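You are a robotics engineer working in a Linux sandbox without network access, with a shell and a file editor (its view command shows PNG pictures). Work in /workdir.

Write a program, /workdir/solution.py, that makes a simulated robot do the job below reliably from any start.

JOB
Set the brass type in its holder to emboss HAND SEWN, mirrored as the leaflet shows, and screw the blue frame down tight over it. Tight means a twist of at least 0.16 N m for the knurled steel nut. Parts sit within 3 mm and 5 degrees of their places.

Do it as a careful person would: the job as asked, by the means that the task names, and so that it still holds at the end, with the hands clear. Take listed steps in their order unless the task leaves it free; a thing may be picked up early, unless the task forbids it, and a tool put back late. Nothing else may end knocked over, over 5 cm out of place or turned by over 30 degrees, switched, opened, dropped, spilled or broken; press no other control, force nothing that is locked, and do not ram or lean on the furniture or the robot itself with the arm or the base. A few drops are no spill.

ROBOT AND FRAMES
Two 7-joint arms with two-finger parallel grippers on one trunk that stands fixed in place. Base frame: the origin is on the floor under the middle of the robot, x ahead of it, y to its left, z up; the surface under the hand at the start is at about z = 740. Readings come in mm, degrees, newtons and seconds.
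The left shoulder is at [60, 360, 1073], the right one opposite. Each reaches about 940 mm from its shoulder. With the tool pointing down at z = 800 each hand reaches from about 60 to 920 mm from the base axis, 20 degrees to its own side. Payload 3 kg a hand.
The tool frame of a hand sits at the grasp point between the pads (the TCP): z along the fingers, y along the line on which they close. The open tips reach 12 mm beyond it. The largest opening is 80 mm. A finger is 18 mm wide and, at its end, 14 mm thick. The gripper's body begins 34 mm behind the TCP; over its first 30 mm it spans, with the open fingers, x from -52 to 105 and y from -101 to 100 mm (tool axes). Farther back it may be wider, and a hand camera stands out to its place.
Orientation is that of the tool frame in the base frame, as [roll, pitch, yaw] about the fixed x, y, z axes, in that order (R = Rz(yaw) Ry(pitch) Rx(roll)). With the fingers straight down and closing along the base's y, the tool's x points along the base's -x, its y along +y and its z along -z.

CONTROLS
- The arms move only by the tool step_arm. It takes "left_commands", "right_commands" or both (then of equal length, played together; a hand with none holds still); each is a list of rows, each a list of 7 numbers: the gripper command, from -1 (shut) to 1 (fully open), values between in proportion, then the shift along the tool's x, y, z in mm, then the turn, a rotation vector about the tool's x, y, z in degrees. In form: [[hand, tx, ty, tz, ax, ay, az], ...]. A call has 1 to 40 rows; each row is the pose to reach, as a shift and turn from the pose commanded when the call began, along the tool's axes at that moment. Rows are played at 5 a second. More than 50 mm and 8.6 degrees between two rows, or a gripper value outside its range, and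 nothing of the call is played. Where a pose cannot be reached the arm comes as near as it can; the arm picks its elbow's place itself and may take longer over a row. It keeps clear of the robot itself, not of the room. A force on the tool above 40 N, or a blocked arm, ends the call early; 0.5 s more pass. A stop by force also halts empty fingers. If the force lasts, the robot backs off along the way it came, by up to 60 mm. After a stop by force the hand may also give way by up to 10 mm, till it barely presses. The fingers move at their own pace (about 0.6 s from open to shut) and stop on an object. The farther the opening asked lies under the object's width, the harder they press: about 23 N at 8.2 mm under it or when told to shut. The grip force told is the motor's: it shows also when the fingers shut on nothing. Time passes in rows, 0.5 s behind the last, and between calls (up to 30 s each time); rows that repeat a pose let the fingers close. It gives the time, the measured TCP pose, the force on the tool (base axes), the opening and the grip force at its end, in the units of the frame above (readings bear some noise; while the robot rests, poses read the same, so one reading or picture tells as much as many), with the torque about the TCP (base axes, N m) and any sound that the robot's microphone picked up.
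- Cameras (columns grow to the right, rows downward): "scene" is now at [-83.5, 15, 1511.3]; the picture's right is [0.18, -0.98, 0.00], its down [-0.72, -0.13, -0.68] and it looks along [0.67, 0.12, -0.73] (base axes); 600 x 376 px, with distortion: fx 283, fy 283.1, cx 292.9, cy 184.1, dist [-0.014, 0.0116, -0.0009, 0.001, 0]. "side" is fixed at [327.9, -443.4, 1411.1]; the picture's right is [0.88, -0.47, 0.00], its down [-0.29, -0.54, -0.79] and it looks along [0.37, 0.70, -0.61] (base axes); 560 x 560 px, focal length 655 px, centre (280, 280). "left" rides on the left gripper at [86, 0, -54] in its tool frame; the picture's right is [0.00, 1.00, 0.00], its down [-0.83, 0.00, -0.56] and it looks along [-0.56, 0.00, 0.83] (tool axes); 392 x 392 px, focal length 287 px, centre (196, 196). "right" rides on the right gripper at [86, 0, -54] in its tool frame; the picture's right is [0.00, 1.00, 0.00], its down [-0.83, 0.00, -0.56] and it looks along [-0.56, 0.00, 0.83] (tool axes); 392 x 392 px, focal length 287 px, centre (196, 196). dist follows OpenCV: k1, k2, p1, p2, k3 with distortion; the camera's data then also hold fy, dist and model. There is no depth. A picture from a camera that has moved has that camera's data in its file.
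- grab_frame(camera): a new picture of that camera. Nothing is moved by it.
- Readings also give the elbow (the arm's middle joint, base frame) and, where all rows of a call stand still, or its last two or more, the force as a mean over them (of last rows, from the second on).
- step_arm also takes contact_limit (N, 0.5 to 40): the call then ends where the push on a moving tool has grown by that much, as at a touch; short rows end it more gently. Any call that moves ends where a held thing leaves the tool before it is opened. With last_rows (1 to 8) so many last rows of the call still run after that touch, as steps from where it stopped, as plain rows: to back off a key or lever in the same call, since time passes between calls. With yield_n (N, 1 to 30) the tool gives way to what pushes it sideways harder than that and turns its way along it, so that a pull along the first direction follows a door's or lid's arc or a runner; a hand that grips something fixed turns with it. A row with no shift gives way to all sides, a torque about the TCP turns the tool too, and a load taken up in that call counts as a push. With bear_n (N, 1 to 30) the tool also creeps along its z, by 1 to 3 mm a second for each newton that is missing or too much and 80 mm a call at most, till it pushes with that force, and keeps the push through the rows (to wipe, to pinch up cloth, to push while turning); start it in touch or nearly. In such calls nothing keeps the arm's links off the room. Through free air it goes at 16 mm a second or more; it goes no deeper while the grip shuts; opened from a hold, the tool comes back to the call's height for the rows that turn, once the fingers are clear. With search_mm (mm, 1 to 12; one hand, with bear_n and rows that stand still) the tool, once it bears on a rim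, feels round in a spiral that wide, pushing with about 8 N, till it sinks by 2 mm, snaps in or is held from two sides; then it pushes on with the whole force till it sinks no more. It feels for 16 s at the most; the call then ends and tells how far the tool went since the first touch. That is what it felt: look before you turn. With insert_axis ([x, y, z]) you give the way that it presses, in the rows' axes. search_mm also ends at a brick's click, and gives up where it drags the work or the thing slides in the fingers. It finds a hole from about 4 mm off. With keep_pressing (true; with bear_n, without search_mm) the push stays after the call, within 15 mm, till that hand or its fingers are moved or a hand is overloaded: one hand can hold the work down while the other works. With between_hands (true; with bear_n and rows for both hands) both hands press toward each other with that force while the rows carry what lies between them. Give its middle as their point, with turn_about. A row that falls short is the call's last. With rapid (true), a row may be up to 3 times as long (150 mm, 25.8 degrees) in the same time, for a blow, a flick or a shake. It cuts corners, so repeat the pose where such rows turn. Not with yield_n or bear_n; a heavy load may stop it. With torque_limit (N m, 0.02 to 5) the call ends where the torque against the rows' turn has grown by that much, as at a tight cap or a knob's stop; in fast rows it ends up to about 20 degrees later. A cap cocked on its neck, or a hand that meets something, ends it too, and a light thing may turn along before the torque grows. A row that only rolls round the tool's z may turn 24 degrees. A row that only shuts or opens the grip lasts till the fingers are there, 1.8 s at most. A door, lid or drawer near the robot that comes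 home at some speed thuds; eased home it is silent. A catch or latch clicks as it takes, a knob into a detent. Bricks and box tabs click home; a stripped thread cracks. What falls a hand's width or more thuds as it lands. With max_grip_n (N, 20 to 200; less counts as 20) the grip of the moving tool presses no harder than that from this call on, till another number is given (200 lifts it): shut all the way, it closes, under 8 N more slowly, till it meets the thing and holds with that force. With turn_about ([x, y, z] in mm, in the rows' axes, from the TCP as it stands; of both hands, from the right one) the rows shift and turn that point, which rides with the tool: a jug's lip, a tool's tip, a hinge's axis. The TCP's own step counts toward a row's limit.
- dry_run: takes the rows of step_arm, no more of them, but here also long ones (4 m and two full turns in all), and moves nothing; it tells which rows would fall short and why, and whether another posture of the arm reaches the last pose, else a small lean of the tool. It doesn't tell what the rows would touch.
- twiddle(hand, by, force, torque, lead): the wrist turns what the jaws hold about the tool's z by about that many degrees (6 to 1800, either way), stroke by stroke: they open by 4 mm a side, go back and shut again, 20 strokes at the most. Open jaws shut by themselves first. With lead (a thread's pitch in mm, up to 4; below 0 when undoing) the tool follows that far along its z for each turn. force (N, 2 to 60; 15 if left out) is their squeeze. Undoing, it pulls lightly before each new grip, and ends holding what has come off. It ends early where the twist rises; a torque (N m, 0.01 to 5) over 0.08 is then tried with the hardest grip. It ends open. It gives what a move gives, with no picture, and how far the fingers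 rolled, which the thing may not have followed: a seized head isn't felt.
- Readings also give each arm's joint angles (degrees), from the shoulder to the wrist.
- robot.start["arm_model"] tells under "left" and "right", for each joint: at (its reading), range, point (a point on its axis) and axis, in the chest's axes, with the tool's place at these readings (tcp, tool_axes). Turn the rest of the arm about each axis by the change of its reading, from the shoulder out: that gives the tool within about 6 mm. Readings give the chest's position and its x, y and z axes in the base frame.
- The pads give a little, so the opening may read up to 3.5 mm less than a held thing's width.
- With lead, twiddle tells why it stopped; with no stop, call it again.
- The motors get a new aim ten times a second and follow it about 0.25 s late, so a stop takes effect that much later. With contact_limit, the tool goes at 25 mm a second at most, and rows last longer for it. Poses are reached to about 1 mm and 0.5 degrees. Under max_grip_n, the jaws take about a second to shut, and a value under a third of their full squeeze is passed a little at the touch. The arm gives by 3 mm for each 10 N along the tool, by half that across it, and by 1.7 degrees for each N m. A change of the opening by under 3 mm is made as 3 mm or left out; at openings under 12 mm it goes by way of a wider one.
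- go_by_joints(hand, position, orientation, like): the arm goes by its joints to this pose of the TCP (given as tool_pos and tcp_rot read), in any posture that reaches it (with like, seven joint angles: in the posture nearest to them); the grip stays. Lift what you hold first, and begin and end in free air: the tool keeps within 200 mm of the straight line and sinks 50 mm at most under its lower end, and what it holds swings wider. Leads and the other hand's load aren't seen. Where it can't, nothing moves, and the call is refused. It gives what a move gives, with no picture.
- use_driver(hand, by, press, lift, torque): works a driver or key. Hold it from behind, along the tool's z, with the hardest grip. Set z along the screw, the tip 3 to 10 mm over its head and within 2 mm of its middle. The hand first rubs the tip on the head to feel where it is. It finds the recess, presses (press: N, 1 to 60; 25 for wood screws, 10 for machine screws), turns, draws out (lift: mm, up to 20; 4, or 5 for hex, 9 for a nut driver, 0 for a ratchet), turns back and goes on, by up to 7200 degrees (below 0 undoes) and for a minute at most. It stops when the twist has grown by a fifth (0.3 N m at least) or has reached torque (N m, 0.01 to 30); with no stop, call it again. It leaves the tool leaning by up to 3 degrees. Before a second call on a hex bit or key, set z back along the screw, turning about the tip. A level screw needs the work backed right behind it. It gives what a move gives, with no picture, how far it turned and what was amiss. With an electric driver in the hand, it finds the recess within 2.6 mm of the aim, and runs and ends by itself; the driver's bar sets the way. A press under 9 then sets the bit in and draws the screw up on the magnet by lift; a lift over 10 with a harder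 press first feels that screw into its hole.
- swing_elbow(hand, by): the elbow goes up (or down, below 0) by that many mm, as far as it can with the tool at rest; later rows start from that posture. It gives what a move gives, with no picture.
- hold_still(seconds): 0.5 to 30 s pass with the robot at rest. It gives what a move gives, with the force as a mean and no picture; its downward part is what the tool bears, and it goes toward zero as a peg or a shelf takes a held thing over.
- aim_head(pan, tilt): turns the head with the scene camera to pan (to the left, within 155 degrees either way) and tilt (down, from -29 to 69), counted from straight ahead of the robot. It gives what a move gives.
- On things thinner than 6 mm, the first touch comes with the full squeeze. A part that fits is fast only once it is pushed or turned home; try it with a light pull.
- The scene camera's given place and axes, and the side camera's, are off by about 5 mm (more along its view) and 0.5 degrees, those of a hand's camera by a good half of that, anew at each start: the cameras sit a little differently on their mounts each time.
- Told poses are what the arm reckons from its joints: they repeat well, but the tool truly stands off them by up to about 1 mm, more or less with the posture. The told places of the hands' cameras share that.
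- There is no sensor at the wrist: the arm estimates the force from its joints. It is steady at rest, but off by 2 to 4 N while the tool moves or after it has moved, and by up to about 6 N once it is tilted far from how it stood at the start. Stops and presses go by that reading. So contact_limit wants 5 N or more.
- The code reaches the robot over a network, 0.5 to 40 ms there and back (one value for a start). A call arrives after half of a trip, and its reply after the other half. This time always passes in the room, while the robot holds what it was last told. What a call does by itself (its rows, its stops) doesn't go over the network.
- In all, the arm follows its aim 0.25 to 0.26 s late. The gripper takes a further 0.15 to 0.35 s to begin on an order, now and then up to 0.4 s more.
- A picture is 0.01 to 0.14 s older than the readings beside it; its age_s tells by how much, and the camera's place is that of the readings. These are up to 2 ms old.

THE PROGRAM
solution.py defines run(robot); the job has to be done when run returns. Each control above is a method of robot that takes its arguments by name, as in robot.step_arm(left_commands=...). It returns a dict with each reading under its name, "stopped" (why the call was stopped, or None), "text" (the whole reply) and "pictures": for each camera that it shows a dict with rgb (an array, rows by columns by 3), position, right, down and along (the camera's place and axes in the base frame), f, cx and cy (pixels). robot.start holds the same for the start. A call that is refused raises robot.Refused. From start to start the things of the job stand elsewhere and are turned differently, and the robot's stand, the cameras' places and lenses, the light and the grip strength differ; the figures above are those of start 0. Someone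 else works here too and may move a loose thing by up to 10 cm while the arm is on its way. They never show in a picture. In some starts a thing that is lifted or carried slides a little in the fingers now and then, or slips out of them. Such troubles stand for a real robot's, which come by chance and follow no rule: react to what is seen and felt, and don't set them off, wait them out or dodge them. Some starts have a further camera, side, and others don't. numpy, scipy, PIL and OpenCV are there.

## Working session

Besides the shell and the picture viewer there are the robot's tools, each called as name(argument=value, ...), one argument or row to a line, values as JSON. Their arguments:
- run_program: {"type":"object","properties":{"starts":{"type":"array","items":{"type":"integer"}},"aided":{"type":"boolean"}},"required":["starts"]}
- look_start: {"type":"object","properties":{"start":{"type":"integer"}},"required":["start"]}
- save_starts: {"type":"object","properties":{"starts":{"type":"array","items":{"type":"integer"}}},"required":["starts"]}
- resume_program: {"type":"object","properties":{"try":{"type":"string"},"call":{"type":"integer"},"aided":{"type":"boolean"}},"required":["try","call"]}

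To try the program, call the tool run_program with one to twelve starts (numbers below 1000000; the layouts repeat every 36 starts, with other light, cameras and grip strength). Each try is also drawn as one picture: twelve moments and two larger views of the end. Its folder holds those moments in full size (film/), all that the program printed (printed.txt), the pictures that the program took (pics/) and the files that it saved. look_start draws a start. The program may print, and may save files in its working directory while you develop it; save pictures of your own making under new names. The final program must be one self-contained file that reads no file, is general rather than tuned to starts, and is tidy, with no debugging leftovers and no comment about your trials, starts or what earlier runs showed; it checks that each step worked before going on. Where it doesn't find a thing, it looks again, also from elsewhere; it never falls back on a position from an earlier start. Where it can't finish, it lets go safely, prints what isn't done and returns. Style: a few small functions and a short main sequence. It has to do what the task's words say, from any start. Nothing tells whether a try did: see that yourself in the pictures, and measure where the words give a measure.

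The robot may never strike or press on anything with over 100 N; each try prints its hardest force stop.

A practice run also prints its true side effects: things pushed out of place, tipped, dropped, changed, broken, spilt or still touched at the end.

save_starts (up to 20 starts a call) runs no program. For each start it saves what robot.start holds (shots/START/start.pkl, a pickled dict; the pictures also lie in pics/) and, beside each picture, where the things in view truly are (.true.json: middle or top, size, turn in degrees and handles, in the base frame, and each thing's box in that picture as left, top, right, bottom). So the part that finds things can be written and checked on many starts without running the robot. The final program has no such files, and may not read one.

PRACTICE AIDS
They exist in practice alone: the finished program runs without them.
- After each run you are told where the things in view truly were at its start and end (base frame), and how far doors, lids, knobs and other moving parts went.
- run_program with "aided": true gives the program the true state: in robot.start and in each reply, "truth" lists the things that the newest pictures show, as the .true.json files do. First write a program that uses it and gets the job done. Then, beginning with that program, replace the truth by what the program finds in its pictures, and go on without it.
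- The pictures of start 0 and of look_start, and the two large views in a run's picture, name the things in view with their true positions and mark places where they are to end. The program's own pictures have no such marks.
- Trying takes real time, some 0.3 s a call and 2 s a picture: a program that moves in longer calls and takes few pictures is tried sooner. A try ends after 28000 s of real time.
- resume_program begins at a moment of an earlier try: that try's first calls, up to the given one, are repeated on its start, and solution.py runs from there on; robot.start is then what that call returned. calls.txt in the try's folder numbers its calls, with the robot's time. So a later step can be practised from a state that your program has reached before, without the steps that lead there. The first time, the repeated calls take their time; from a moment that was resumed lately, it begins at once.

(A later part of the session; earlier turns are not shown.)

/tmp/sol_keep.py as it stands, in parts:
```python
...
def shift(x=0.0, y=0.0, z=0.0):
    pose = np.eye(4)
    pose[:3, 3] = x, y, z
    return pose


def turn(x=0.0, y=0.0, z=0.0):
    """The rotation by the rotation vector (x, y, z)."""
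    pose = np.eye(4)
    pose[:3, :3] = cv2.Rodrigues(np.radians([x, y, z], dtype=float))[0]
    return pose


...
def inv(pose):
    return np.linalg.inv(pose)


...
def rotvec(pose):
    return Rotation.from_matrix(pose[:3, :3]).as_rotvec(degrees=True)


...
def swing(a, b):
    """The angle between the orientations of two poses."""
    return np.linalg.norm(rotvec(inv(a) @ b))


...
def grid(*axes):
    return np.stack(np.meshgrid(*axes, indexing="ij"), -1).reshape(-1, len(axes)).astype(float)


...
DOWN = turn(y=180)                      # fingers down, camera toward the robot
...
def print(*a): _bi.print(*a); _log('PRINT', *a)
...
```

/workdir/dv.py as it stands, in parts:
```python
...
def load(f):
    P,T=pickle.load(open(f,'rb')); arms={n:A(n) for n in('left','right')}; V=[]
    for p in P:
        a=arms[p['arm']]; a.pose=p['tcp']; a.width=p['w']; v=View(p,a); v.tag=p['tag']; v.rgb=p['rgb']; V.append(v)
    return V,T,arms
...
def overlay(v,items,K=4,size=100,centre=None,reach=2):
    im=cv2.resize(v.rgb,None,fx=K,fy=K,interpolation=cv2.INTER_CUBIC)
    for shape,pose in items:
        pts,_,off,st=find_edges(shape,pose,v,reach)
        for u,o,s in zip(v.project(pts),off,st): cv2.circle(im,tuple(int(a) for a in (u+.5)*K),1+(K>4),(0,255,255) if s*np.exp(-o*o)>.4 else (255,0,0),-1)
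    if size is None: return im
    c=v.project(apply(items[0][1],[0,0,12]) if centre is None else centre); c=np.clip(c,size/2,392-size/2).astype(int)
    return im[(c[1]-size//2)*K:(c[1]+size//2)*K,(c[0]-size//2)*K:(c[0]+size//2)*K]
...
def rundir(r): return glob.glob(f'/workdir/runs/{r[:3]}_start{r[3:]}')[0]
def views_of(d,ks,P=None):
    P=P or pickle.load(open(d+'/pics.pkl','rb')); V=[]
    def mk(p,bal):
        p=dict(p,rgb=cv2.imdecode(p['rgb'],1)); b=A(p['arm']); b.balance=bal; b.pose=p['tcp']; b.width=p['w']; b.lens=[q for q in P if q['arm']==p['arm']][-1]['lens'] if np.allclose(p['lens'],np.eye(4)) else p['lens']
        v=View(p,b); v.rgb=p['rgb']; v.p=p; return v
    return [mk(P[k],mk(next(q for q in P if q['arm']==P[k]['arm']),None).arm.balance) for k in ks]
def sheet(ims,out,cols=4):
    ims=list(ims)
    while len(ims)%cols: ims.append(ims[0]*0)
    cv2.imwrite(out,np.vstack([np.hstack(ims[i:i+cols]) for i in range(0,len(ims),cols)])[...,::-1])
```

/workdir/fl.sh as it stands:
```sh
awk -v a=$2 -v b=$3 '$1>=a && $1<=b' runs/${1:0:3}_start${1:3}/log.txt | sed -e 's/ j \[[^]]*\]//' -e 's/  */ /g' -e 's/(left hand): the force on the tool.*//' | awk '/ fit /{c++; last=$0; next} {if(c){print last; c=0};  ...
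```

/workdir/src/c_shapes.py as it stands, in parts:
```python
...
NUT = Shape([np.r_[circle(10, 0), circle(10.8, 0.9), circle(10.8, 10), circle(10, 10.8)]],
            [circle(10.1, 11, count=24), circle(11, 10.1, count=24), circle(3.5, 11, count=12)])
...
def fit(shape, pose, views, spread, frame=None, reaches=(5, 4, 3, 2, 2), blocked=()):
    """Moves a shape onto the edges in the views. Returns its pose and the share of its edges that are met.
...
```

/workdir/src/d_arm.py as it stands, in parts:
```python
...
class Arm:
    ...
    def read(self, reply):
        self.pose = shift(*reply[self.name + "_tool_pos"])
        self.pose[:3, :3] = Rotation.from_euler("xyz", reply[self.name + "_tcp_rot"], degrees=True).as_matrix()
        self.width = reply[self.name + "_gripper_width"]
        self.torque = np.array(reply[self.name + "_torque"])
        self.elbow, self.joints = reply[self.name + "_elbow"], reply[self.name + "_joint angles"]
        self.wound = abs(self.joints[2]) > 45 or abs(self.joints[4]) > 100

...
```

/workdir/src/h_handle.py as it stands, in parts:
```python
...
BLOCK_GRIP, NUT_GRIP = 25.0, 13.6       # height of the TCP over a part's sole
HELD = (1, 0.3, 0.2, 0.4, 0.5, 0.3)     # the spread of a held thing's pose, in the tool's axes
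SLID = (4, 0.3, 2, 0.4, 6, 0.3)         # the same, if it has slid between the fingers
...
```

View /workdir/v40.png

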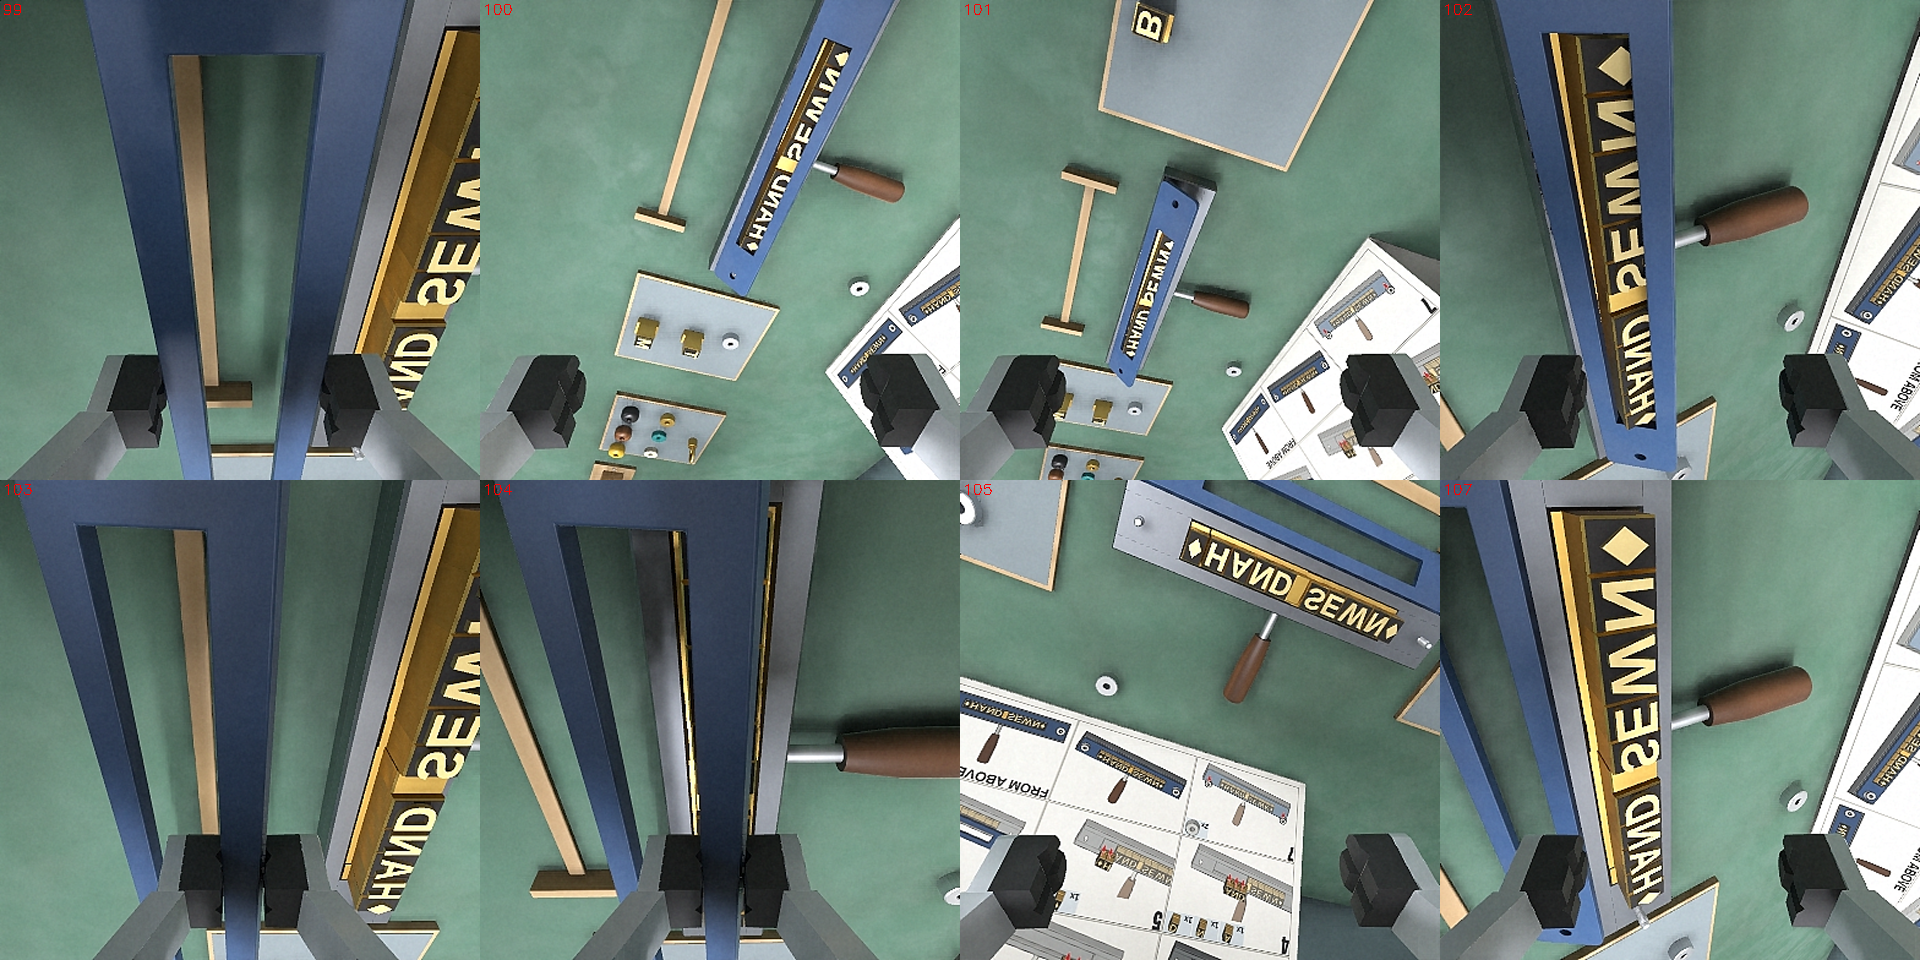

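```bash
cd /workdir && for d in runs/0[2-4]*_start*; do if [ -f $d/log.txt ] && grep -q "set_frame" $d/log.txt; then n=$(grep -c "frame slipped" $d/printed.txt); s=$(grep -c "slipped" $d/printed.txt); echo "$d $n $s"; fi; done > /tmp/fs.txt; wc -l < /tmp/fs.txt; awk '$2>0' /tmp/fs.txt; awk '$3>0' /tmp/fs.txt | wc -l; cat runs/049_start300/printed.txt; sed -n 50,75p src/c_shapes.py
```

```text
79
runs/022_start215 1 3
runs/025_start232 1 4
runs/025_start235 1 6
runs/025_start238 1 5
runs/025_start239 1 6
runs/025_start240 1 4
runs/025_start242 1 8
runs/034_start269 1 2
runs/042_start283 1 1
runs/049_start293 2 2
35
Setting right: the fingers met something on their way to the frame
Setting right: the nut came off its stud
t 1200.7 calls 723 pics 128 cpu 110
        lines += [[(sx * width, sy * depth, 10.2), (0, sy * depth, 10.2)] for depth in (21, 27)]
    return Shape([box(width - 0.4, 26.6, 0.5, 10.2), box(width - 0.4, 20.6, 10.2, height - 0.3)], lines)


STUD, FLOOR, DECK, STUD_TOP = 128.5, 12.0, 23.0, 37.0        # the holder: x of the studs, and heights
CHANNEL = 184.5
HOLDER = Shape([box(287, 50, 0, FLOOR), box(12, 40, 0, 19, y=45), box(24, 60, 0, 25, y=93)]
               + [box(287, 10, 0, DECK, y=y) for y in (-20, 20)] + [box(50, 50, 0, DECK, x=x) for x in (-118.5, 118.5)]
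               + [box(8, 8, 0, STUD_TOP, x=x) for x in (-STUD, STUD)],
               [rectangle(287, 50, DECK), rectangle(186.6, 29.6, DECK), rectangle(CHANNEL, 27.6, FLOOR)], 4)
FRAME_REST = [box(220, 13, -REST, -9)] + [box(12, 58, -REST, 0, x=x) for x in (-110, 110)]
FRAME = Shape([box(285, 10, 0, 4.1, y=y) for y in (-17, 17)] + [box(49, 44, 0, 4.1, x=x) for x in (-118, 118)],
              [rectangle(285, 44, 3.9), rectangle(187, 23, 3.9)] + [circle(3.5, 3.9, x, 8) for x in (-STUD, STUD)]
              + [grid([x], range(-9, 10), [3.9]) for x in (-93.5, 93.5)], 4)
NUT = Shape([np.r_[circle(10, 0), circle(10.8, 0.9), circle(10.8, 10), circle(10, 10.8)]],
            [circle(10.1, 11, count=24), circle(11, 10.1, count=24), circle(3.5, 11, count=12)])
NUT_RIM = Shape(NUT.bodies, [circle(10.8, z, count=24) for z in (0.6, 10.4)], 2,
                zip(circle(11, 1, count=48)[1:], circle(11, 10, count=48)[1:]))
STUD_END = Shape([box(2, 2, 0, 8)],
                 [np.r_[circle(3, 8.4)[4:13], circle(3, 0)[12:], circle(3, 0)[1:5], circle(3, 8.4)[4:5]]], 1)
LEAFLET = Shape([np.r_[box(420, 193, -1, 0, y=96.5), box(420, 1, 264, 265, y=96.5)]],
                [[(-210, 40, 110), (-210, 0, 0), (210, 0, 0), (210, 40, 110)]], 8)


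def find_edges(shape, pose, view, reach, blocked=()):
    """Looks across the visible edges of a shape, up to reach pixels, for those in the picture.
```

```bash
cd /workdir && cat src/g_bench.py; sed -n 1,68p src/e_find.py
```

```text
# ---------------------------------------------------------------- the bench

def filled(corners, spacing):
    """Points all over the faces of a box."""
    low, high = corners.min(0), corners.max(0)
    points = grid(*[np.linspace(a, b, int((b - a) / spacing) + 2) for a, b in zip(low, high)])
    return points[((points == low) | (points == high)).any(1)]


HAND = np.concatenate([filled(box(52, 204, -60, -36), 10), filled(box(66, 204, -105, -60), 14),
                       filled(box(24, 50, -100, -47, x=-42), 10), filled(box(100, 140, -150, -105, y=-20), 20),
                       filled(box(100, 100, -290, -150), 30),
                       apply(shift(86, 0, -54) @ turn(y=-34), filled(box(26, 30, -22, 0), 8))])
FINGERS = np.r_[filled(box(20, 15, -9, 12, y=7.5), 4), filled(box(22, 20, -36, -20, y=17), 7)]


def read_map(values, points):
    """The values of a map with cells of 1 mm under some points."""
    return values[tuple(np.clip(np.int32((points - MAP[0, 0])[:, :2].round()), 0, np.array(values.shape) - 1).T)]


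def clearance(heights, tool, opening):
    """How far the hand stays above a map of heights."""
    fingers = FINGERS + [0, opening / 2, 0]
    points = apply(tool, np.r_[HAND, fingers, fingers * [1, -1, 1]])
    return np.min(points[:, 2] - TABLE - read_map(heights, points))


def raised(heights, bodies):
    """A map of heights, in cells of 1 mm, with these convex bodies standing on it."""
    tops = np.zeros_like(heights)
    for body in sorted((body - MAP[0, 0] for body in bodies), key=lambda body: body[:, 2].max()):
        paint(tops, body[:, 1::-1], body[:, 2].max())
    return np.maximum(heights, tops)


class Bench:
    """The two arms, and what is known of the things before them."""

    def __init__(self, robot):
        self.left, self.right = self.arms = [Arm(robot, "left"), Arm(robot, "right")]
        self.holder = self.frame = self.leaflet = None
        self.loose = []                 # blocks and nuts that lie about
        self.fitted = []                # parts on the holder, each with its pose in the holder's frame
        self.spots = []                 # places that are still to be looked at
        self.tried = []                 # tool poses of the grasps on the part at hand
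        self.mishaps = 0
        self.outlooks = cycle([(0, 0), (60, -25), (-60, -50)])      # how each overview is shifted and turned
        self.bare = None                # the map of bare table top
        self.ground = np.zeros(np.int32(np.array(MAP.shape[:2]) * CELL), np.float32)

    @property
    def needed(self):
        return PARTS[len(self.fitted):]

    def map_ground(self, views):
        """Notes the bare table top, and the heights of what stays on it: trays, the frame's rest and the leaflet."""
        self.bare = np.uint8(chart(views, "table", TRAY / 2) > 0.5)
        trays = cv2.morphologyEx(np.uint8(chart(views, "table", TRAY) < 0.5), cv2.MORPH_OPEN, np.ones((28, 28)))
        x, y, _ = np.moveaxis(apply(inv(self.leaflet.pose), MAP), 2, 0)
        leaflet = np.clip((y + 6) * 2.75, 0, 270) * (abs(x) < 218)
        ground = np.float32(np.maximum(trays * TRAY, leaflet))
        ground = cv2.resize(ground, self.ground.shape[::-1], interpolation=cv2.INTER_NEAREST)
        self.ground = raised(ground, [apply(self.frame.pose, body) for body in FRAME_REST])

    def things(self):
        fitted = [Thing(part.name, part.shape, self.holder.pose @ place) for part, place in self.fitted]
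        return [self.holder] + [self.frame] * (self.frame is not None) + self.loose + fitted

    def known(self, kind):
        return [thing for thing in self.things() if thing.kind == kind]

    def forget(self, thing):
        self.loose = [part for part in self.loose if part is not thing]

    def strays(self):
        """The loose parts that lie on the holder or right beside it."""
        return [part for part in self.loose if (abs(apply(inv(self.holder.pose), part.middle)[:2]) < (150, 42)).all()]

    def failures(self, tool):
        """How many grasps like this one have gone wrong."""
        return sum(gap(tool, tried) < 12 and swing(tool, tried) < 25 for tried in self.tried)

    def heights(self, without=None):
        bodies = [apply(t.pose, body) for t in self.things() if t is not without for body in t.shape.bodies]
        unseen = [circle(20, 40 if kind == "block" else 19) + spot for kind, spot in self.spots]
        return raised(self.ground, bodies + unseen)

    def route(self, arm, start, goal):
        """Poses that lead up from start, across well clear of the leaflet, and down to goal."""
        height = max(TRAVEL, min(start[2, 3], goal[2, 3]))
        ends = [at([*pose[:2, 3], max(height, pose[2, 3])], pose) for pose in (start, goal)]
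        across = arm.path(*ends)
        halfway = across[len(across) // 2].copy()
        halfway[2, 3] = max(end[2, 3] for end in ends)
        for back in (0, 50, 100, 150):
            stops = [start, ends[0], *(shift(x=-back) @ pose for pose in (ends[0], halfway, ends[1])), ends[1], goal]
            if gap(at([*start[:2, 3], goal[2, 3]], start), goal) < 8 and swing(start, goal) < 8:
                stops = [start, goal]
            legs = [(a, b) for a, b in zip(stops, stops[1:]) if not np.allclose(a, b, atol=0.01)]
            poses = [pose for leg in legs for pose in arm.path(*leg)]
            if all(clearance(self.ground, pose, arm.opening) > 0 for pose in poses if pose[2, 3] >= TRAVEL):
                break
        return poses + [goal]

    def park(self, arm):
        """Brings an arm to its rest; by its joints from high up, where it cannot follow the straight way."""
        if gap(arm.pose, arm.rest) < 30 and not arm.wound:
            return
        if arm.play(self.route(arm, arm.aim, arm.rest)):
            if arm.move(at([*arm.pose[:2, 3], arm.rest[2, 3]], arm.pose)) and arm.pose[2, 3] > TRAVEL - 10:
                arm.free_wrist()
        if arm.pose[2, 3] < TABLE + 250:
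            raise Trouble(f"the {arm.name} arm does not get to its rest")
        arm.unwind(arm.rest[:3, 3])

    def make_way(self, arm):
        self.park(self.right if arm is self.left else self.left)

    def can_visit(self, arm, goals):
        if not all(map(arm.reaches, goals)):
            return False
        self.make_way(arm)
        if arm.wound:
            self.park(arm)
        return arm.can_follow([pose for a, b in zip([arm.aim] + goals, goals) for pose in self.route(arm, a, b)])

    def travel(self, arm, goal):
        """Brings an arm to a pose in free air, with the other one out of its way."""
        self.make_way(arm)
        stopped = arm.play(self.route(arm, arm.aim, goal) + [goal] * 2)
        arm.aim = arm.pose
        if stopped:
            raise Trouble(f"the {arm.name} arm did not get where it should: {stopped}")

    def views(self, arm, poses):
        views = []
        for pose in poses:
            arm.opening = SHUT if arm.load else 80.0
            self.travel(arm, pose)
            views.append(arm.look())
        return views


# ---------------------------------------------------------------- looking

def overview(bench, aside, yaw):
    """Pictures of the whole work place, from high up."""
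    views = []
    for arm, near, far in ((bench.right, 60, -180), (bench.left, 540, 300)):
        corners = ((600, near), (400, near), (400, far), (600, far))
        poses = [shift(x, y + aside, TABLE + 260) @ turn(z=yaw * arm.side) @ DOWN for x, y in corners]
        views += bench.views(arm, poses)
    return views


def look_around(bench, arm, thing):
    """Pictures from three sides of the end of a long thing that is nearer to an arm."""
    over = min(apply(thing.pose, [[-90, 0, 95], [90, 0, 95]]), key=lambda end: np.linalg.norm(end - arm.shoulder))
    poses = [shift(*over) @ turn(z=arm.easy_yaw(over) + yaw) @ DOWN for yaw in (110, 0, -110)]
    return bench.views(arm, [pose for pose in poses if bench.can_visit(arm, [pose])])


def survey(bench):
    """Finds leaflet and frame, sets the cameras right by that, finds the holder and notes where parts may lie."""
    views = overview(bench, *next(bench.outlooks))
    bench.leaflet, bench.frame = find_leaflet(views), find_frame(views)
    bench.map_ground(views)
    close = [view for arm in bench.arms for view in look_around(bench, arm, bench.frame)]
    if calibrate(bench.arms, bench.frame, views + close) < 0.7:
        raise Trouble("the pictures of the frame do not agree")
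    bench.leaflet, bench.holder = find_leaflet(views), find_holder(views + close)
    bench.map_ground(views)
    note_spots(bench, views)


def note_spots(bench, views, near=None):
    """Lists the places that show a part not yet known: all on this work place, or those near a point."""
    spots = []
    for kind, find in (("nut", nut_spots), ("block", block_spots)):
        for view, thing in product(views, [bench.leaflet] + bench.known(kind)):
            view.ignore(thing)
        for spot in find(views):
            here = abs(spot[1] - bench.holder.middle[1]) < 485 and spot[0] < 1000
            wanted = here if near is None else apart(spot, near) < 220
            if wanted and all(apart(spot, old) > 15 for _, old in spots + bench.spots):
                spots.append((kind, spot))
    bench.spots[:0] = sorted(spots, key=lambda found: -found[1][1] if near is None else apart(found[1], near))


def looks_at(bench, point, distance=1.0):
    """Pairs of pictures of a point, each from other sides, as far as the hands get there."""
    arms = sorted(bench.arms, key=lambda arm: gap(arm.pose, shift(*point)))
    for pitch, yaw, arm in product((0, 15, 30), np.roll((0, -45, 45, -80, 80), -bench.mishaps), arms):
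        frame = shift(*point[:2], TABLE + 16) @ turn(z=heading(point - arm.shoulder) + yaw) @ turn(y=-pitch)
        eyes = np.array([(-50, -25, 134), (-120, 25, 134)]) * (distance + pitch / 120)
        poses = [frame @ shift(*eye + [86, 0, -54]) @ DOWN for eye in eyes]
        if all(clearance(bench.ground, pose, 80) > 12 for pose in poses) and bench.can_visit(arm, poses):
            yield bench.views(arm, poses)


def look_over(bench, point):
    """Pictures of the surroundings of a point."""
    for views in looks_at(bench, point, 2.3):
        return views
    return overview(bench, *next(bench.outlooks))


def inspect(bench, kind, spot):
    """Takes a close look at a spot, from two sides if need be, and notes the part that lies there."""
    near = [part for part in bench.known(kind) if apart(part.middle, spot) < 80]
    for views in islice(looks_at(bench, spot), 2):
        for view, part in product(views, near):
            view.ignore(part)
        part = (find_nut if kind == "nut" else find_block)(spot, views)
        if part:
            if not any(thing.covers(part.middle) for thing in bench.things()):
                bench.loose.append(part)
            return


def worth_a_look(bench, kind, spot):
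    """Whether parts of this kind are lacking, or the spot lies close to one that may have to be grasped."""
    known = Counter(part.name for part in bench.loose)
    missing = Counter(bench.needed) - known
    lacking = missing["nut"] > 0 if kind == "nut" else sum(missing[sign] for sign in SIGNS) > known[UNREAD]
    return lacking or any(apart(spot, part.middle) < 60 for part in bench.loose)


def find_parts(bench, name):
    """The loose parts of this name; for a sign that shows nowhere, the unread blocks, the nearest in width first."""
    for attempt in range(4):
        if attempt:
            note_spots(bench, overview(bench, *next(bench.outlooks)))
        while wanted := [k for k, spot in enumerate(bench.spots) if worth_a_look(bench, *spot)]:
            inspect(bench, *bench.spots.pop(wanted[0]))
        parts = [(-gap(part.pose, bench.holder.pose), part) for part in bench.loose if part.name == name]
        if not parts and name != "nut":
            parts = [(-abs(np.ptp(p.shape.corners[:, 0]) - SIGNS[name][0]), p) for p in bench.loose if p.name == UNREAD]
        if parts:
            return [part for _, part in ranked(parts)]
    raise Missing(f"no {name} was found")

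# ---------------------------------------------------------------- finding things

@dataclass(eq=False)
class Thing:
    name: str                           # a sign, UNREAD, "nut", "frame", "holder" or "leaflet"
    shape: Shape
    pose: np.ndarray

    @property
    def kind(self):
        return "block" if self.name in (*SIGNS, UNREAD) else self.name

    @property
    def middle(self):
        return apply(self.pose, self.shape.middle)

    def covers(self, point):
        """Whether a point lies within this thing or under it."""
        point, above = apply(inv(self.pose), [point, point + [0, 0, 100]])
        return self.shape.hides(point[None], above)[0]


def find_patch(colour, inner, outer, height):
    """The pose at which a map is best filled within the box inner, and best left free from there out to outer."""
    colour = np.float32(np.nan_to_num(colour, nan=0.3))[::2, ::2]
    half = int(outer[:, 0].max() / CELL / 2) + 4
    cells = grid(*[np.arange(-half, half + 1) * CELL * 2] * 2, [0])
    colour, best = cv2.copyMakeBorder(colour, *[half] * 4, cv2.BORDER_CONSTANT), (-1, None)
    for yaw in range(-180, 0, 2):
        local = apply(turn(z=-yaw), cells)
        inside, around = [((local >= part.min(0)) & (local <= part.max(0))).all(1) for part in (inner, outer)]
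        around &= ~inside
        pattern = np.float32(inside / inside.sum() - around / around.sum()).reshape(2 * half + 1, -1)
        _, score, _, (column, row) = cv2.minMaxLoc(cv2.filter2D(colour, -1, pattern)[half:-half, half:-half])
        if score > best[0]:
            best = score, shift(*MAP[2 * row, 2 * column] + [0, 0, height]) @ turn(z=yaw)
    return best[1]


def settle(name, shape, pose, views):
    met, pose = seek(shape, pose, views)
    if met < 0.12:
        raise Trouble(f"the {name} is not to be seen")
    return Thing(name, shape, pose)


def find_bar(colour, height):
    """The pose of a patch of the holder's size."""
    return find_patch(colour, box(287, 50, -1, 1), box(315, 100, -1, 1), height)


def find_holder(views):
    pose = find_bar(chart(views, "grey", DECK), 0)
    handle = [sum(v.sample(v.wood, apply(pose, grid([-4, 0, 4], side * np.arange(70, 115, 3), [18]))[None]).sum()
                  for v in views) for side in (1, -1)]
    return settle("holder", HOLDER, pose @ turn(z=180 * np.argmax(handle)), views)


def blue_patch(views, height):
    return find_patch(chart(views, "blue", height + 4), box(285, 44, -1, 1), box(315, 80, -1, 1), height)


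def find_frame(views):
    return settle("frame", FRAME, blue_patch(views, REST), views)


def find_fallen_frame(views):
```

```bash
cd /workdir && grep -n "Setting right\|passed its limit" runs/049_start300/log.txt | cut -c1-120; t=$(grep "fingers met" runs/049_start300/log.txt | head -1 | awk '{print int($1)}'); bash fl.sh 049300 $((t-14)) $((t+48)) 220
```

```text
1575: 604.9 #361  PRINT Setting right: the fingers met something on their way to the frame
1785: 719.9 #435  PRINT Setting right: the nut came off its stud
1882: 798.4 #477     . l 10 {'contact_limit': 6} [583.5 260.5 789.3] F [-3.   0.9  1.5] Tz 0.07 w 20.3 42.2 j [ 15  27  
 591.9 #350 . l 11 [585.7 43.5 822.3] F [-2.1 -0.6 -0.1] Tz 0.03 w 20.7 41.9 
 591.9 #351 pic 89
 591.9 #351 check_grip left 
 591.9 #351 fit <[585.8 65. 57.8] y90.2 t27.1> met 0.38 moved [ 7.7 -0.2 3.7] [-0.1 -7. -0. ] [('diamond ', [585.0, 48.0, 813.0], -89.0, 0)]
 591.9 #351 check_grip -> 0.68
 591.9 #351 hover -> 
 591.9 #351 fit <[585.1 132.4 -0. ] y-89.7 t0.0> met 0.87 moved [-0. 0.2 -0. ] [-0. 0. 0.] [('type hol', [631.0, 133.0, 758.0], -90.0, 0)]
 591.9 #351 lower <[84.1 -0. 12. ] y180.0 t0.0> 36 ((0.60 0) (1.60 0) (0.60 1) (0.60 -1)) 5 5
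 593.1 #352 . l 3 [585.2 43. 813.3] F [-1.9 0.3 1.1] Tz 0.08 w 20.7 41.7 
 595.6 #353 . l 10 {'contact_limit': 9} [585.2 43.4 777.6] F [-2.4 0.2 2.1] Tz -0.04 w 20.7 42.4 
 595.6 #353 lower -> 0.10
 597.0 #354 . l 2 [585.2 43.4 777.5] F [-2.6 1.3 0.6] Tz -0.03 w 30.4 0.0 
 598.5 #355 . l 5 [584.6 43.1 822.8] F [-2.9 1.2 2.1] Tz 0.11 w 30.4 0.0 
 598.5 #355 seated diamond<[406.3 99.5 -0.2] y89.9 t0.0> <[84.1 -0. 12. ] y180.0 t0.0>
 600.2 #356 . l 3 [584.7 43.1 822.8] F [-2.8 1. 2.1] Tz 0.11 w 80.0 0.0 
 600.2 #357 pic 90
 600.2 #357 seated -> True
 600.2 #357 set_frame 
 600.2 #358 take frame<[516. 136.6 14. ] y-89.8 t0.0> G(left <[516. 150.6 26.4] y90.2 t180.0> o56)
 602.4 #359 . l 8 [516.2 151.2 816.5] F [-3. 1.2 1. ] Tz 0.0 w 56.2 0.0 
 602.4 #360 pic 91
 602.4 #360 fit <[515.9 136.2 14. ] y-89.7 t0.0> met 0.75 moved [ 0.3 -0.1 0. ] [-0. -0. 0.1] [('blue cla', [515.0, 137.0, 756.0], -90.0, 0), ('frame re', [515.0, 137.0, 747.0], -90.0, 0)]
 604.9 #361 . l 8 {'contact_limit': 12} [515.9 150. 774.1] F [-2.7 0.3 1.1] Tz 0.08 w 56.2 0.1 stopped in row 6 
 604.9 #361 PRINT Setting right: the fingers met something on their way to the frame
 604.9 #361 recover the fingers met something on their way to the frame
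 606.2 #362 . l 2 [516.2 150.1 775.7] F [-4.6 1.3 4.6] Tz 0.06 w 64.0 0.2 
 607.8 #363 . l 5 [515.9 149.6 819.3] F [-1.6 -0.1 1.3] Tz 0.08 w 64.0 0.1 
 607.8 #363 check_row 
 607.8 #363 check_row -> ()
 607.8 #363 look_over [515.9 136.2 756.1]
 610.0 #365 . l 9 [ 451.9 144.9 1010.4] F [-1.1 0.4 1.9] Tz 0.1 w 80.0 0.1 
 610.0 #366 pic 92
 612.2 #367 . l 8 [ 508.1 335.4 1009.2] F [-1.3 0.2 2. ] Tz 0.02 w 80.0 0.1 
 612.2 #368 pic 93
 612.2 #368 look_over -> ( )
 612.2 #368 find_fallen_frame ( )
 612.2 #368 find_fallen_frame -> frame<[517.3 136.2 14. ] y-89.7 t0.0>
 612.2 #368 set_frame 
 612.2 #369 take frame<[517.3 136.2 14. ] y-89.7 t0.0> G(left <[517.4 122.2 26.4] y90.3 t180.0> o50)
 617.8 #370 . l 12 [519. 122.7 816.3] F [-2.1 0.4 0.8] Tz 0.11 w 49.9 0.0 
 617.8 #371 pic 94
 617.8 #371 fit <[515.8 135.5 14. ] y-89.6 t0.0> met 0.75 moved [ 0.7 -1.5 -0. ] [ 0. -0. 0.1] [('blue cla', [515.0, 137.0, 756.0], -90.0, 0), ('frame re', [515.0, 137.0, 747.0], -90.0, 0)]
 620.7 #372 . l 8 {'contact_limit': 12} [516.1 121.3 766.7] F [-1.6 3.5 1.4] Tz 0.15 w 49.9 0.1 
 622.5 #373 . l 2 [516. 121.3 766.6] F [-1.5 2.9 1.8] Tz 0.2 w 43.7 42.3 
 622.5 #373 hover <[ 0. 0. 23.] y0.0 t0.0> (0 -70.00 50)
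 624.0 #374 . l 5 [514.9 117.4 825.7] F [-1.5 -0.5 -1.6] Tz 0.01 w 43.7 42.1 
 624.0 #375 pic 95
 624.0 #375 check_grip left 
 624.0 #375 fit <[515. 134.1 70.2] y-90.7 t18.9> met 0.16 moved [3.7 0. 0.9] [-0.2 -0.8 -0.7] [('blue cla', [514.0, 133.0, 816.0], -90.0, 0)]
 624.0 #375 check_grip -> 0.72
 624.0 #375 hover -> 
 625.5 #376 . l 4 [585.7 120.2 819.9] F [-3.9 0.6 -1.6] Tz 0.03 w 43.7 41.5 
 625.5 #377 pic 96
 625.5 #377 fit <[584.9 132.4 -0. ] y-89.6 t0.0> met 0.87 moved [-0. -0.3 0. ] [-0. -0. 0.1] [('type hol', [631.0, 133.0, 758.0], -90.0, 0)]
 625.5 #377 lower <[ 0. 0. 23.] y0.0 t0.0> 26 ((0 0) (0 1) (0 -1) (1 0)) 3 5
 626.7 #378 . l 3 [585.1 120.2 801.5] F [-2.5 2. -2.2] Tz 0.04 w 43.7 41.8 
 628.3 #379 . l 12 {'contact_limit': 9} [585.2 120. 792.7] F [-1.5 1.5 0.2] Tz 0.12 w 43.7 41.9 stopped in row 5 
 629.4 #380 . l 3 [585.1 120.4 801. ] F [-4. 0.1 -0.8] Tz 0.07 w 43.7 41.8 
 630.5 #381 . l 3 [585.9 119.9 801. ] F [-1.8 1.3 -1.6] Tz 0.04 w 43.7 42.2 
 632.5 #382 . l 12 {'contact_limit': 9} [585.3 119.8 789.7] F [-2.9 -0.7 -1.2] Tz 0.03 w 43.7 41.9 stopped in row 7 
 633.5 #383 . l 3 [585.8 120.1 801.2] F [-2.1 0.5 -2.2] Tz 0.1 w 43.7 41.7 
 634.6 #384 . l 3 [584.3 120. 801.2] F [-0.3 -0.3 -1.6] Tz 0.08 w 43.7 41.6 
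 636.3 #385 . l 12 {'contact_limit': 9} [584.6 119.2 792.6] F [-2.5 0.1 0. ] Tz 0.15 w 43.7 42.2 stopped in row 6 
 637.4 #386 . l 3 [584.3 120. 801.1] F [-0.9 0.9 -1.9] Tz 0.07 w 43.7 42.0 
 638.5 #387 . l 3 [584.3 119.9 801.1] F [-0.9 0.8 -1.9] Tz 0.08 w 43.7 41.9 
 640.2 #388 . l 12 {'contact_limit': 9} [584.5 118.5 791.5] F [-1.2 2.5 -2.3] Tz 0.09 w 43.7 42.0 stopped in row 6 
 641.3 #389 . l 3 [584.7 119.6 801.8] F [-0.8 -0.2 -1.7] Tz 0.06 w 43.7 41.9 
 642.4 #390 . l 3 [585.4 121.6 801.9] F [-2. -0.7 -1.8] Tz 0.05 w 43.7 41.9 
 644.1 #391 . l 12 {'contact_limit': 9} [585.2 121.3 794.2] F [-2.6 0.6 -1.2] Tz 0.13 w 43.7 41.7 stopped in row 6 
 645.2 #392 . l 3 [585. 121.9 800.9] F [-1.6 -0.5 -1.8] Tz 0.05 w 43.7 41.9 
 646.3 #393 . l 3 [585.7 118.9 801. ] F [-3.2 0.9 -1.7] Tz 0.07 w 43.7 42.0 
 649.2 #394 . l 12 {'contact_limit': 9} [585.5 118.1 775.8] F [-3.6 -3.6 2.6] Tz 0.22 w 43.7 42.7 
 649.2 #394 lower -> 0.43
 650.6 #395 . l 2 [585.7 118.6 775.3] F [-2.8 0. 1.5] Tz 0.11 w 53.4 0.1 
```

```bash
cd /workdir && t=$(grep "came off" runs/049_start300/log.txt | head -1 | awk '{print int($1)}'); bash fl.sh 049300 $((t-40)) $((t+22)) 220
```

```text
 679.1 #411 . r 2 [407. 104.3 754. ] F [1.3 1.2 0.1] Tz 0.12 w 32.8 0.1 
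 680.6 #412 . r 5 [406.8 104.1 798.7] F [ 2.4 -0.7 1.6] Tz 0.04 w 32.8 0.1 
 680.6 #412 inspect nut [407.5 105. 740. ]
 682.5 #414 . r 7 [447.2 86. 836.3] F [-1.4 -0.8 0.4] Tz -0.12 w 80.0 0.2 
 682.5 #415 pic 99
 684.2 #416 . r 6 [370.2 124.9 835.6] F [ 2.2 -0.4 2.1] Tz 0.01 w 80.0 0.1 
 684.2 #417 pic 100
 684.2 #417 find_nut [407.5 105. 740. ] ( )
 684.2 #417 find_nut -> nut<[409.6 105.5 0.3] y-175.8 t0.0>
 684.2 #417 restage -> True
 689.5 #418 . r 21 [ 619.3 -580.6 1081.5] F [ 0. -0.5 0.4] Tz 0.07 w 80.0 0.1 
 691.4 #419 UNWIND right [ 619.8 -580.2 1079.9] [-19. 9. -3. 106. 1. 65. -22.] None
 691.4 #420 take nut<[409.6 105.5 0.3] y-175.8 t0.0> G(left <[409.6 105.5 13.9] y94.2 t180.0> o31)
 695.7 #421 . l 19 [409.3 105.8 803.4] F [-1.2 1. 1. ] Tz 0.1 w 30.8 0.1 
 695.7 #422 pic 101
 695.7 #422 fit <[410. 105.7 0.3] y-175.8 t0.0> met 0.67 moved [-0.4 -0.2 0. ] [0. 0. 0.] [('knurled ', [409.0, 106.0, 745.0], -67.0, 0)]
 698.6 #423 . l 8 {'contact_limit': 12} [410.9 105.6 754.6] F [-1.9 0.6 1.9] Tz 0.11 w 30.8 0.0 
 699.9 #424 . l 2 [410.9 105.6 754.5] F [-2.1 0.7 2. ] Tz 0.11 w 21.1 41.3 
 699.9 #424 start_nut <[-128.5 -0. 34. ] y39.0 t0.0>
 699.9 #424 hover <[-128.5 -0. 34. ] y39.0 t0.0> (0 0 24)
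 704.6 #425 . l 21 [585.3 260.5 812.6] F [-2.8 1.3 0.7] Tz 0.12 w 21.1 42.2 
 705.3 #426 . l 1 [585.3 260.5 812.7] F [-2.9 1.3 0.9] Tz 0.11 w 21.1 42.0 
 705.3 #427 pic 102 ([585.0, 261.0, 804.0], 58.0, 0)
 705.3 #427 check_grip left 
 705.3 #427 fit <[579.7 255.8 50.5] y-51.2 t14.6> met 0.25 moved [ 0.2 1. -0.6] [ 5.4 -0.1 -0. ] [('knurled ', [585.0, 261.0, 804.0], 58.0, 0)]
 705.3 #427 check_grip -> 0.56
 705.3 #427 hover -> 
 705.3 #427 fit <[584.2 259.9 28. ] y-139.2 t0.0> met 0.77 moved [-1.4 -1.2 -0. ] [-0. 0. 0.] []
 705.3 #427 lower <[-128.5 -0. 34. ] y39.0 t0.0> 6.50 1 1.60 6
 706.5 #428 . l 3 [579.8 256.3 799. ] F [-1.3 1.7 1.5] Tz 0.13 w 21.1 42.1 
 709.0 #429 . l 10 {'contact_limit': 6} [579.8 256.2 792.1] F [-3.8 1. 4.6] Tz 0.09 w 21.1 42.5 
 709.0 #429 lower -> -0.35
 709.0 #430 pic 103 ([579.0, 256.0, 783.0], 59.0, 3)
 709.0 #430 check_grip left 
 709.0 #430 fit <[578.1 254. 24.7] y-50.4 t15.9> met 0.31 moved [0. 1.9 0.3] [ 4. -0. -0.] []
 709.0 #430 check_grip -> 0.57
 713.6 #431 . l 20 {'bear_n': 4} [587. 262.3 791.9] F [-2.3 1.2 2.1] Tz 0.08 w 21.1 42.0 
 715.0 #432 . l 2 [587. 262.3 791.9] F [-1.7 1.2 1.3] Tz 0.08 w 28.9 0.0 
 716.3 #433 . l 4 [587.1 262.2 795.4] F [-2.2 2.2 0.9] Tz 0.01 w 28.9 0.1 
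 716.3 #433 twist left (584.26 259.90 787.59) 39.33 190.00 19
 718.6 #434 . l 9 [584.4 259.8 787.4] F [-2.7 0.5 1.4] Tz 0.11 w 28.9 0.1 
 719.9 #435 . l 2 [583.6 261. 787.3] F [-4.9 2.2 2.7] Tz 0.1 w 5.1 41.3 
 719.9 #435 PRINT Setting right: the nut came off its stud
 719.9 #435 recover the nut came off its stud
 721.3 #436 . l 2 [583.6 261. 787.3] F [-2.5 -0.3 2.2] Tz 0.07 w 12.9 0.1 
 722.8 #437 . l 5 [583.6 260.6 832. ] F [-1.6 1.6 1.1] Tz 0.01 w 12.9 0.1 
 722.8 #437 check_row 
 722.8 #437 check_row -> ()
 722.8 #437 screw_nut -1
 722.8 #437 restage nut<[ 595. -246.3 0.3] y-0.0 t0.0>
 726.0 #438 . l 13 [ 619.8 581.2 1079.8] F [-0.3 -0.8 2. ] Tz 0.03 w 12.9 0.1 
 727.2 #439 UNWIND left [ 620.2 580.2 1080.5] [-18. 9. -4. 106. 1. 65. -22.] None
 727.2 #441 take nut<[ 595. -246.3 0.3] y-0.0 t0.0> G(right <[ 595. -246.3 13.9] y180.0 t180.0> o31)
 731.0 #442 . r 16 [ 593.2 -247.4 802.4] F [ 0.6 -1.8 0.6] Tz -0.03 w 31.2 0.1 
 731.0 #443 pic 104
 731.0 #443 fit <[ 594.9 -246.3 0.3] y-0.0 t0.0> met 0.67 moved [-0.1 0. 0. ] [-0. -0. -0.] [('knurled ', [594.0, -246.0, 745.0], 81.0, 0)]
 733.8 #444 . r 8 {'contact_limit': 12} [ 594.3 -246.5 754.2] F [1.1 0.3 0.5] Tz -0.03 w 31.2 0.1 
 735.1 #445 . r 2 [ 594.3 -246. 753.9] F [-1.7 0.1 2.2] Tz 0.0 w 20.7 41.9 
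 735.1 #445 set_down right <[407.5 105. 0. ] y-119.7 t0.0>
 739.9 #446 . r 21 [479.2 -31.1 835.7] F [1.2 0.5 0.7] Tz -0.03 w 20.7 41.7 
```

```bash
cd /workdir && export OMP_NUM_THREADS=1 OPENBLAS_NUM_THREADS=1 && sed -n 75,150p src/c_shapes.py && python3 - <<'E'
from dv import *
exec(open('src/h_handle.py').read().split('@dataclass')[0])
d=rundir('049300'); P=pickle.load(open(d+'/pics.pkl','rb'))
V=views_of(d,[95,102,103],P)
ims=[cv2.resize(V[0].rgb,(640,640),interpolation=cv2.INTER_CUBIC)]
grip=shift(z=NUT_GRIP)@turn(z=90)@DOWN
for v in V[1:]:
    R=[]
    for spread,doubt,x,z,lean in [(HELD,0,x,0,0) for x in (-1.5,0,1.5)]+[(SLID,.1,*s) for s in grid([-3,0,3],[0,4,8],[-20,0,20])]:
        start=v.tool@shift(x,0,z)@turn(y=lean)@inv(grip)
        pose,met=fit(NUT,start,[v],spread,v.tool,(8,6,4,3,2))
        D=inv(v.tool)@pose@grip
        R.append((met-doubt-swing(v.tool,pose@grip)/200,met,doubt,D[:3,3],rotvec(D),pose))
    for r in R[:3]+sorted(R[3:],key=lambda r:-r[0])[:3]: print(np.round(r[:3],2),r[3],r[4])
    best=max(R,key=lambda r:r[0])[-1]; held=max(R[:3],key=lambda r:r[0])[-1]
    for p in (held,best)[:2 if v is V[1] else 0]: ims.append(overlay(v,[(NUT,p)],4,160,v.tool[:3,3]))
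sheet(ims,'v41.png',3)
E
```

```text
    """Looks across the visible edges of a shape, up to reach pixels, for those in the picture.

    Returns points on the edges, the pixels that each moves across its edge for a mm along x, y and z,
    how many pixels off the edge of the picture lies, and how strong that is.
    """
    eye, points = view.camera[:3, 3], apply(pose, shape.points)
    pixels = view.project(points)
    shown = (pixels > 4).all(1) & (pixels < np.array(view.free.shape[::-1]) - 5).all(1)
    shown[shown] = view.free[tuple(np.int32(pixels[shown].round()).T[::-1])] > 0
    shown &= abs(np.sum(shape.normals @ pose[:3, :3].T * unit(points - eye), 1)) < 0.13
    for other, place in [(shape, pose), *blocked]:
        shown &= ~other.hides(apply(inv(place), points), apply(inv(place), eye))
    if not shown.any():
        return np.zeros((0, 3)), np.zeros((0, 3)), np.zeros(0), np.zeros(0)
    points, pixels, ways = points[shown], pixels[shown], shape.ways[shown] @ pose[:3, :3].T
    slopes = (view.project(points[:, None] + 0.01 * np.eye(3)) - pixels[:, None]) / 0.01
    along = unit(np.einsum("nij,ni->nj", slopes, ways))
    across = along[:, ::-1] * [1, -1]
    steps = np.arange(-reach - 1, reach + 1.1, 0.25)
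    lines = pixels[:, None] + steps[:, None] * across[:, None]
    strips = [np.float32(lines + k * along[:, None]) for k in (-1, 0, 1)]
    tones = sum(cv2.remap(view.tone, strip, None, cv2.INTER_CUBIC) for strip in strips) / 3
    change = np.linalg.norm(tones[:, 6:] - tones[:, :-6], axis=2)
    before, here, after, steps = change[:, :-2], change[:, 1:-1], change[:, 2:], steps[4:-4]
    summits = here * (here > before) * (here >= after)
    best = np.arange(len(points)), (summits * np.exp(-(steps / reach) ** 2)).argmax(1)
    offsets = steps[best[1]] + np.clip((before - after)[best] / ((before + after - 2 * here)[best] - 1e-9), -1, 1) / 8
    return points, np.einsum("nij,nj->ni", slopes, across), offsets, np.clip((summits[best] - 0.15) / 0.7, 0, 1)


def levers(points, slopes, frame):
    """How the edges move in the picture for a shift (mm) and a turn (degrees) in a frame."""
    slopes = slopes @ frame[:3, :3]
    return np.c_[slopes, np.radians(np.cross(apply(inv(frame), points), slopes))]


def solve(rows, offsets, strengths, spread, so_far, scale):
    """The step that explains the offsets best, with outliers set aside and the whole way kept within its spread."""
    step, stiffness = np.zeros(len(spread)), 2 / np.square(spread)
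    for width in (3 * scale, 2 * scale, scale, scale):
        weighed = rows.T * strengths / (1 + ((offsets - rows @ step) / width) ** 2)
        step = np.linalg.solve(weighed @ rows + np.diag(stiffness), weighed @ offsets - stiffness * so_far)
    return step


def fit(shape, pose, views, spread, frame=None, reaches=(5, 4, 3, 2, 2), blocked=()):
    """Moves a shape onto the edges in the views. Returns its pose and the share of its edges that are met.

    spread tells how far it is likely to be off along and about the axes of frame (the base's, if left out).
    """
    frame = shift(*pose[:3, 3]) if frame is None else frame
    so_far = np.zeros(6)
    for reach in reaches:
        found = [find_edges(shape, pose, view, reach, blocked) for view in views]
        points, slopes, offsets, strengths = map(np.concatenate, zip(*found))
        rows = levers(points, slopes, frame)
        step = solve(rows, offsets, strengths, spread, so_far, reach / 4)
        pose, so_far = frame @ shift(*step[:3]) @ turn(*step[3:]) @ inv(frame) @ pose, so_far + step
    return pose, np.sum(strengths * np.exp(-(offsets - rows @ step) ** 2)) / (len(offsets) + 5)


FLAT = (20, 20, 0.01, 0.01, 0.01, 10)   # the spread of a thing that stands at a known height


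def seek(shape, pose, views, span=4, spread=FLAT):
    """Fits a long, flat thing from starts up to span aside, so as not to be taken in by parallel edges.

    Returns its match and pose.
    """
    starts = [pose @ shift(x, y) for x, y in grid(np.arange(-span - 2, span + 3, 6), np.arange(-span, span + 1, 4))]
    return best_of(fit(shape, start, views, spread, reaches=(7, 6, 4, 3, 2))[::-1] for start in starts)


def calibrate(arms, thing, views):
    """Finds how the cameras truly sit on the hands, from a flat thing seen from several sides.

[0.39 0.39 0.  ] [ 0.55 -0.27  0.14] [ 0.02 -0.   -0.  ]
[0.4 0.4 0. ] [ 0.83 -0.29  0.06] [ 0.03  0.   -0.  ]
[0.4 0.4 0. ] [ 1.09 -0.3  -0.01] [ 0.03  0.02 -0.01]
[0.45 0.56 0.1 ] [-5.13 -0.42  4.28] [ 0.1  -2.63  0.03]
[0.32 0.42 0.1 ] [-0.59 -0.39  1.11] [ 0.06 -0.42  0.01]
[0.31 0.41 0.1 ] [ 0.17 -0.44  0.59] [ 0.06 -0.09  0.  ]
[0.37 0.37 0.  ] [ 0.88 -0.33  0.16] [ 0.05 -0.01 -0.  ]
[0.4 0.4 0. ] [ 1.17 -0.34  0.08] [ 0.04 -0.03 -0.01]
[0.4 0.4 0. ] [ 1.43 -0.38  0.  ] [ 0.04 -0.02 -0.01]
[0.43 0.55 0.1 ] [-4.69 -0.43  4.22] [ 0.1  -3.22  0.03]
[0.34 0.45 0.1 ] [-1.87 -0.4   2.2 ] [ 0.1  -1.48  0.04]
[0.34 0.44 0.1 ] [-0.37 -0.44  1.22] [ 0.08 -0.96  0.01]
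```

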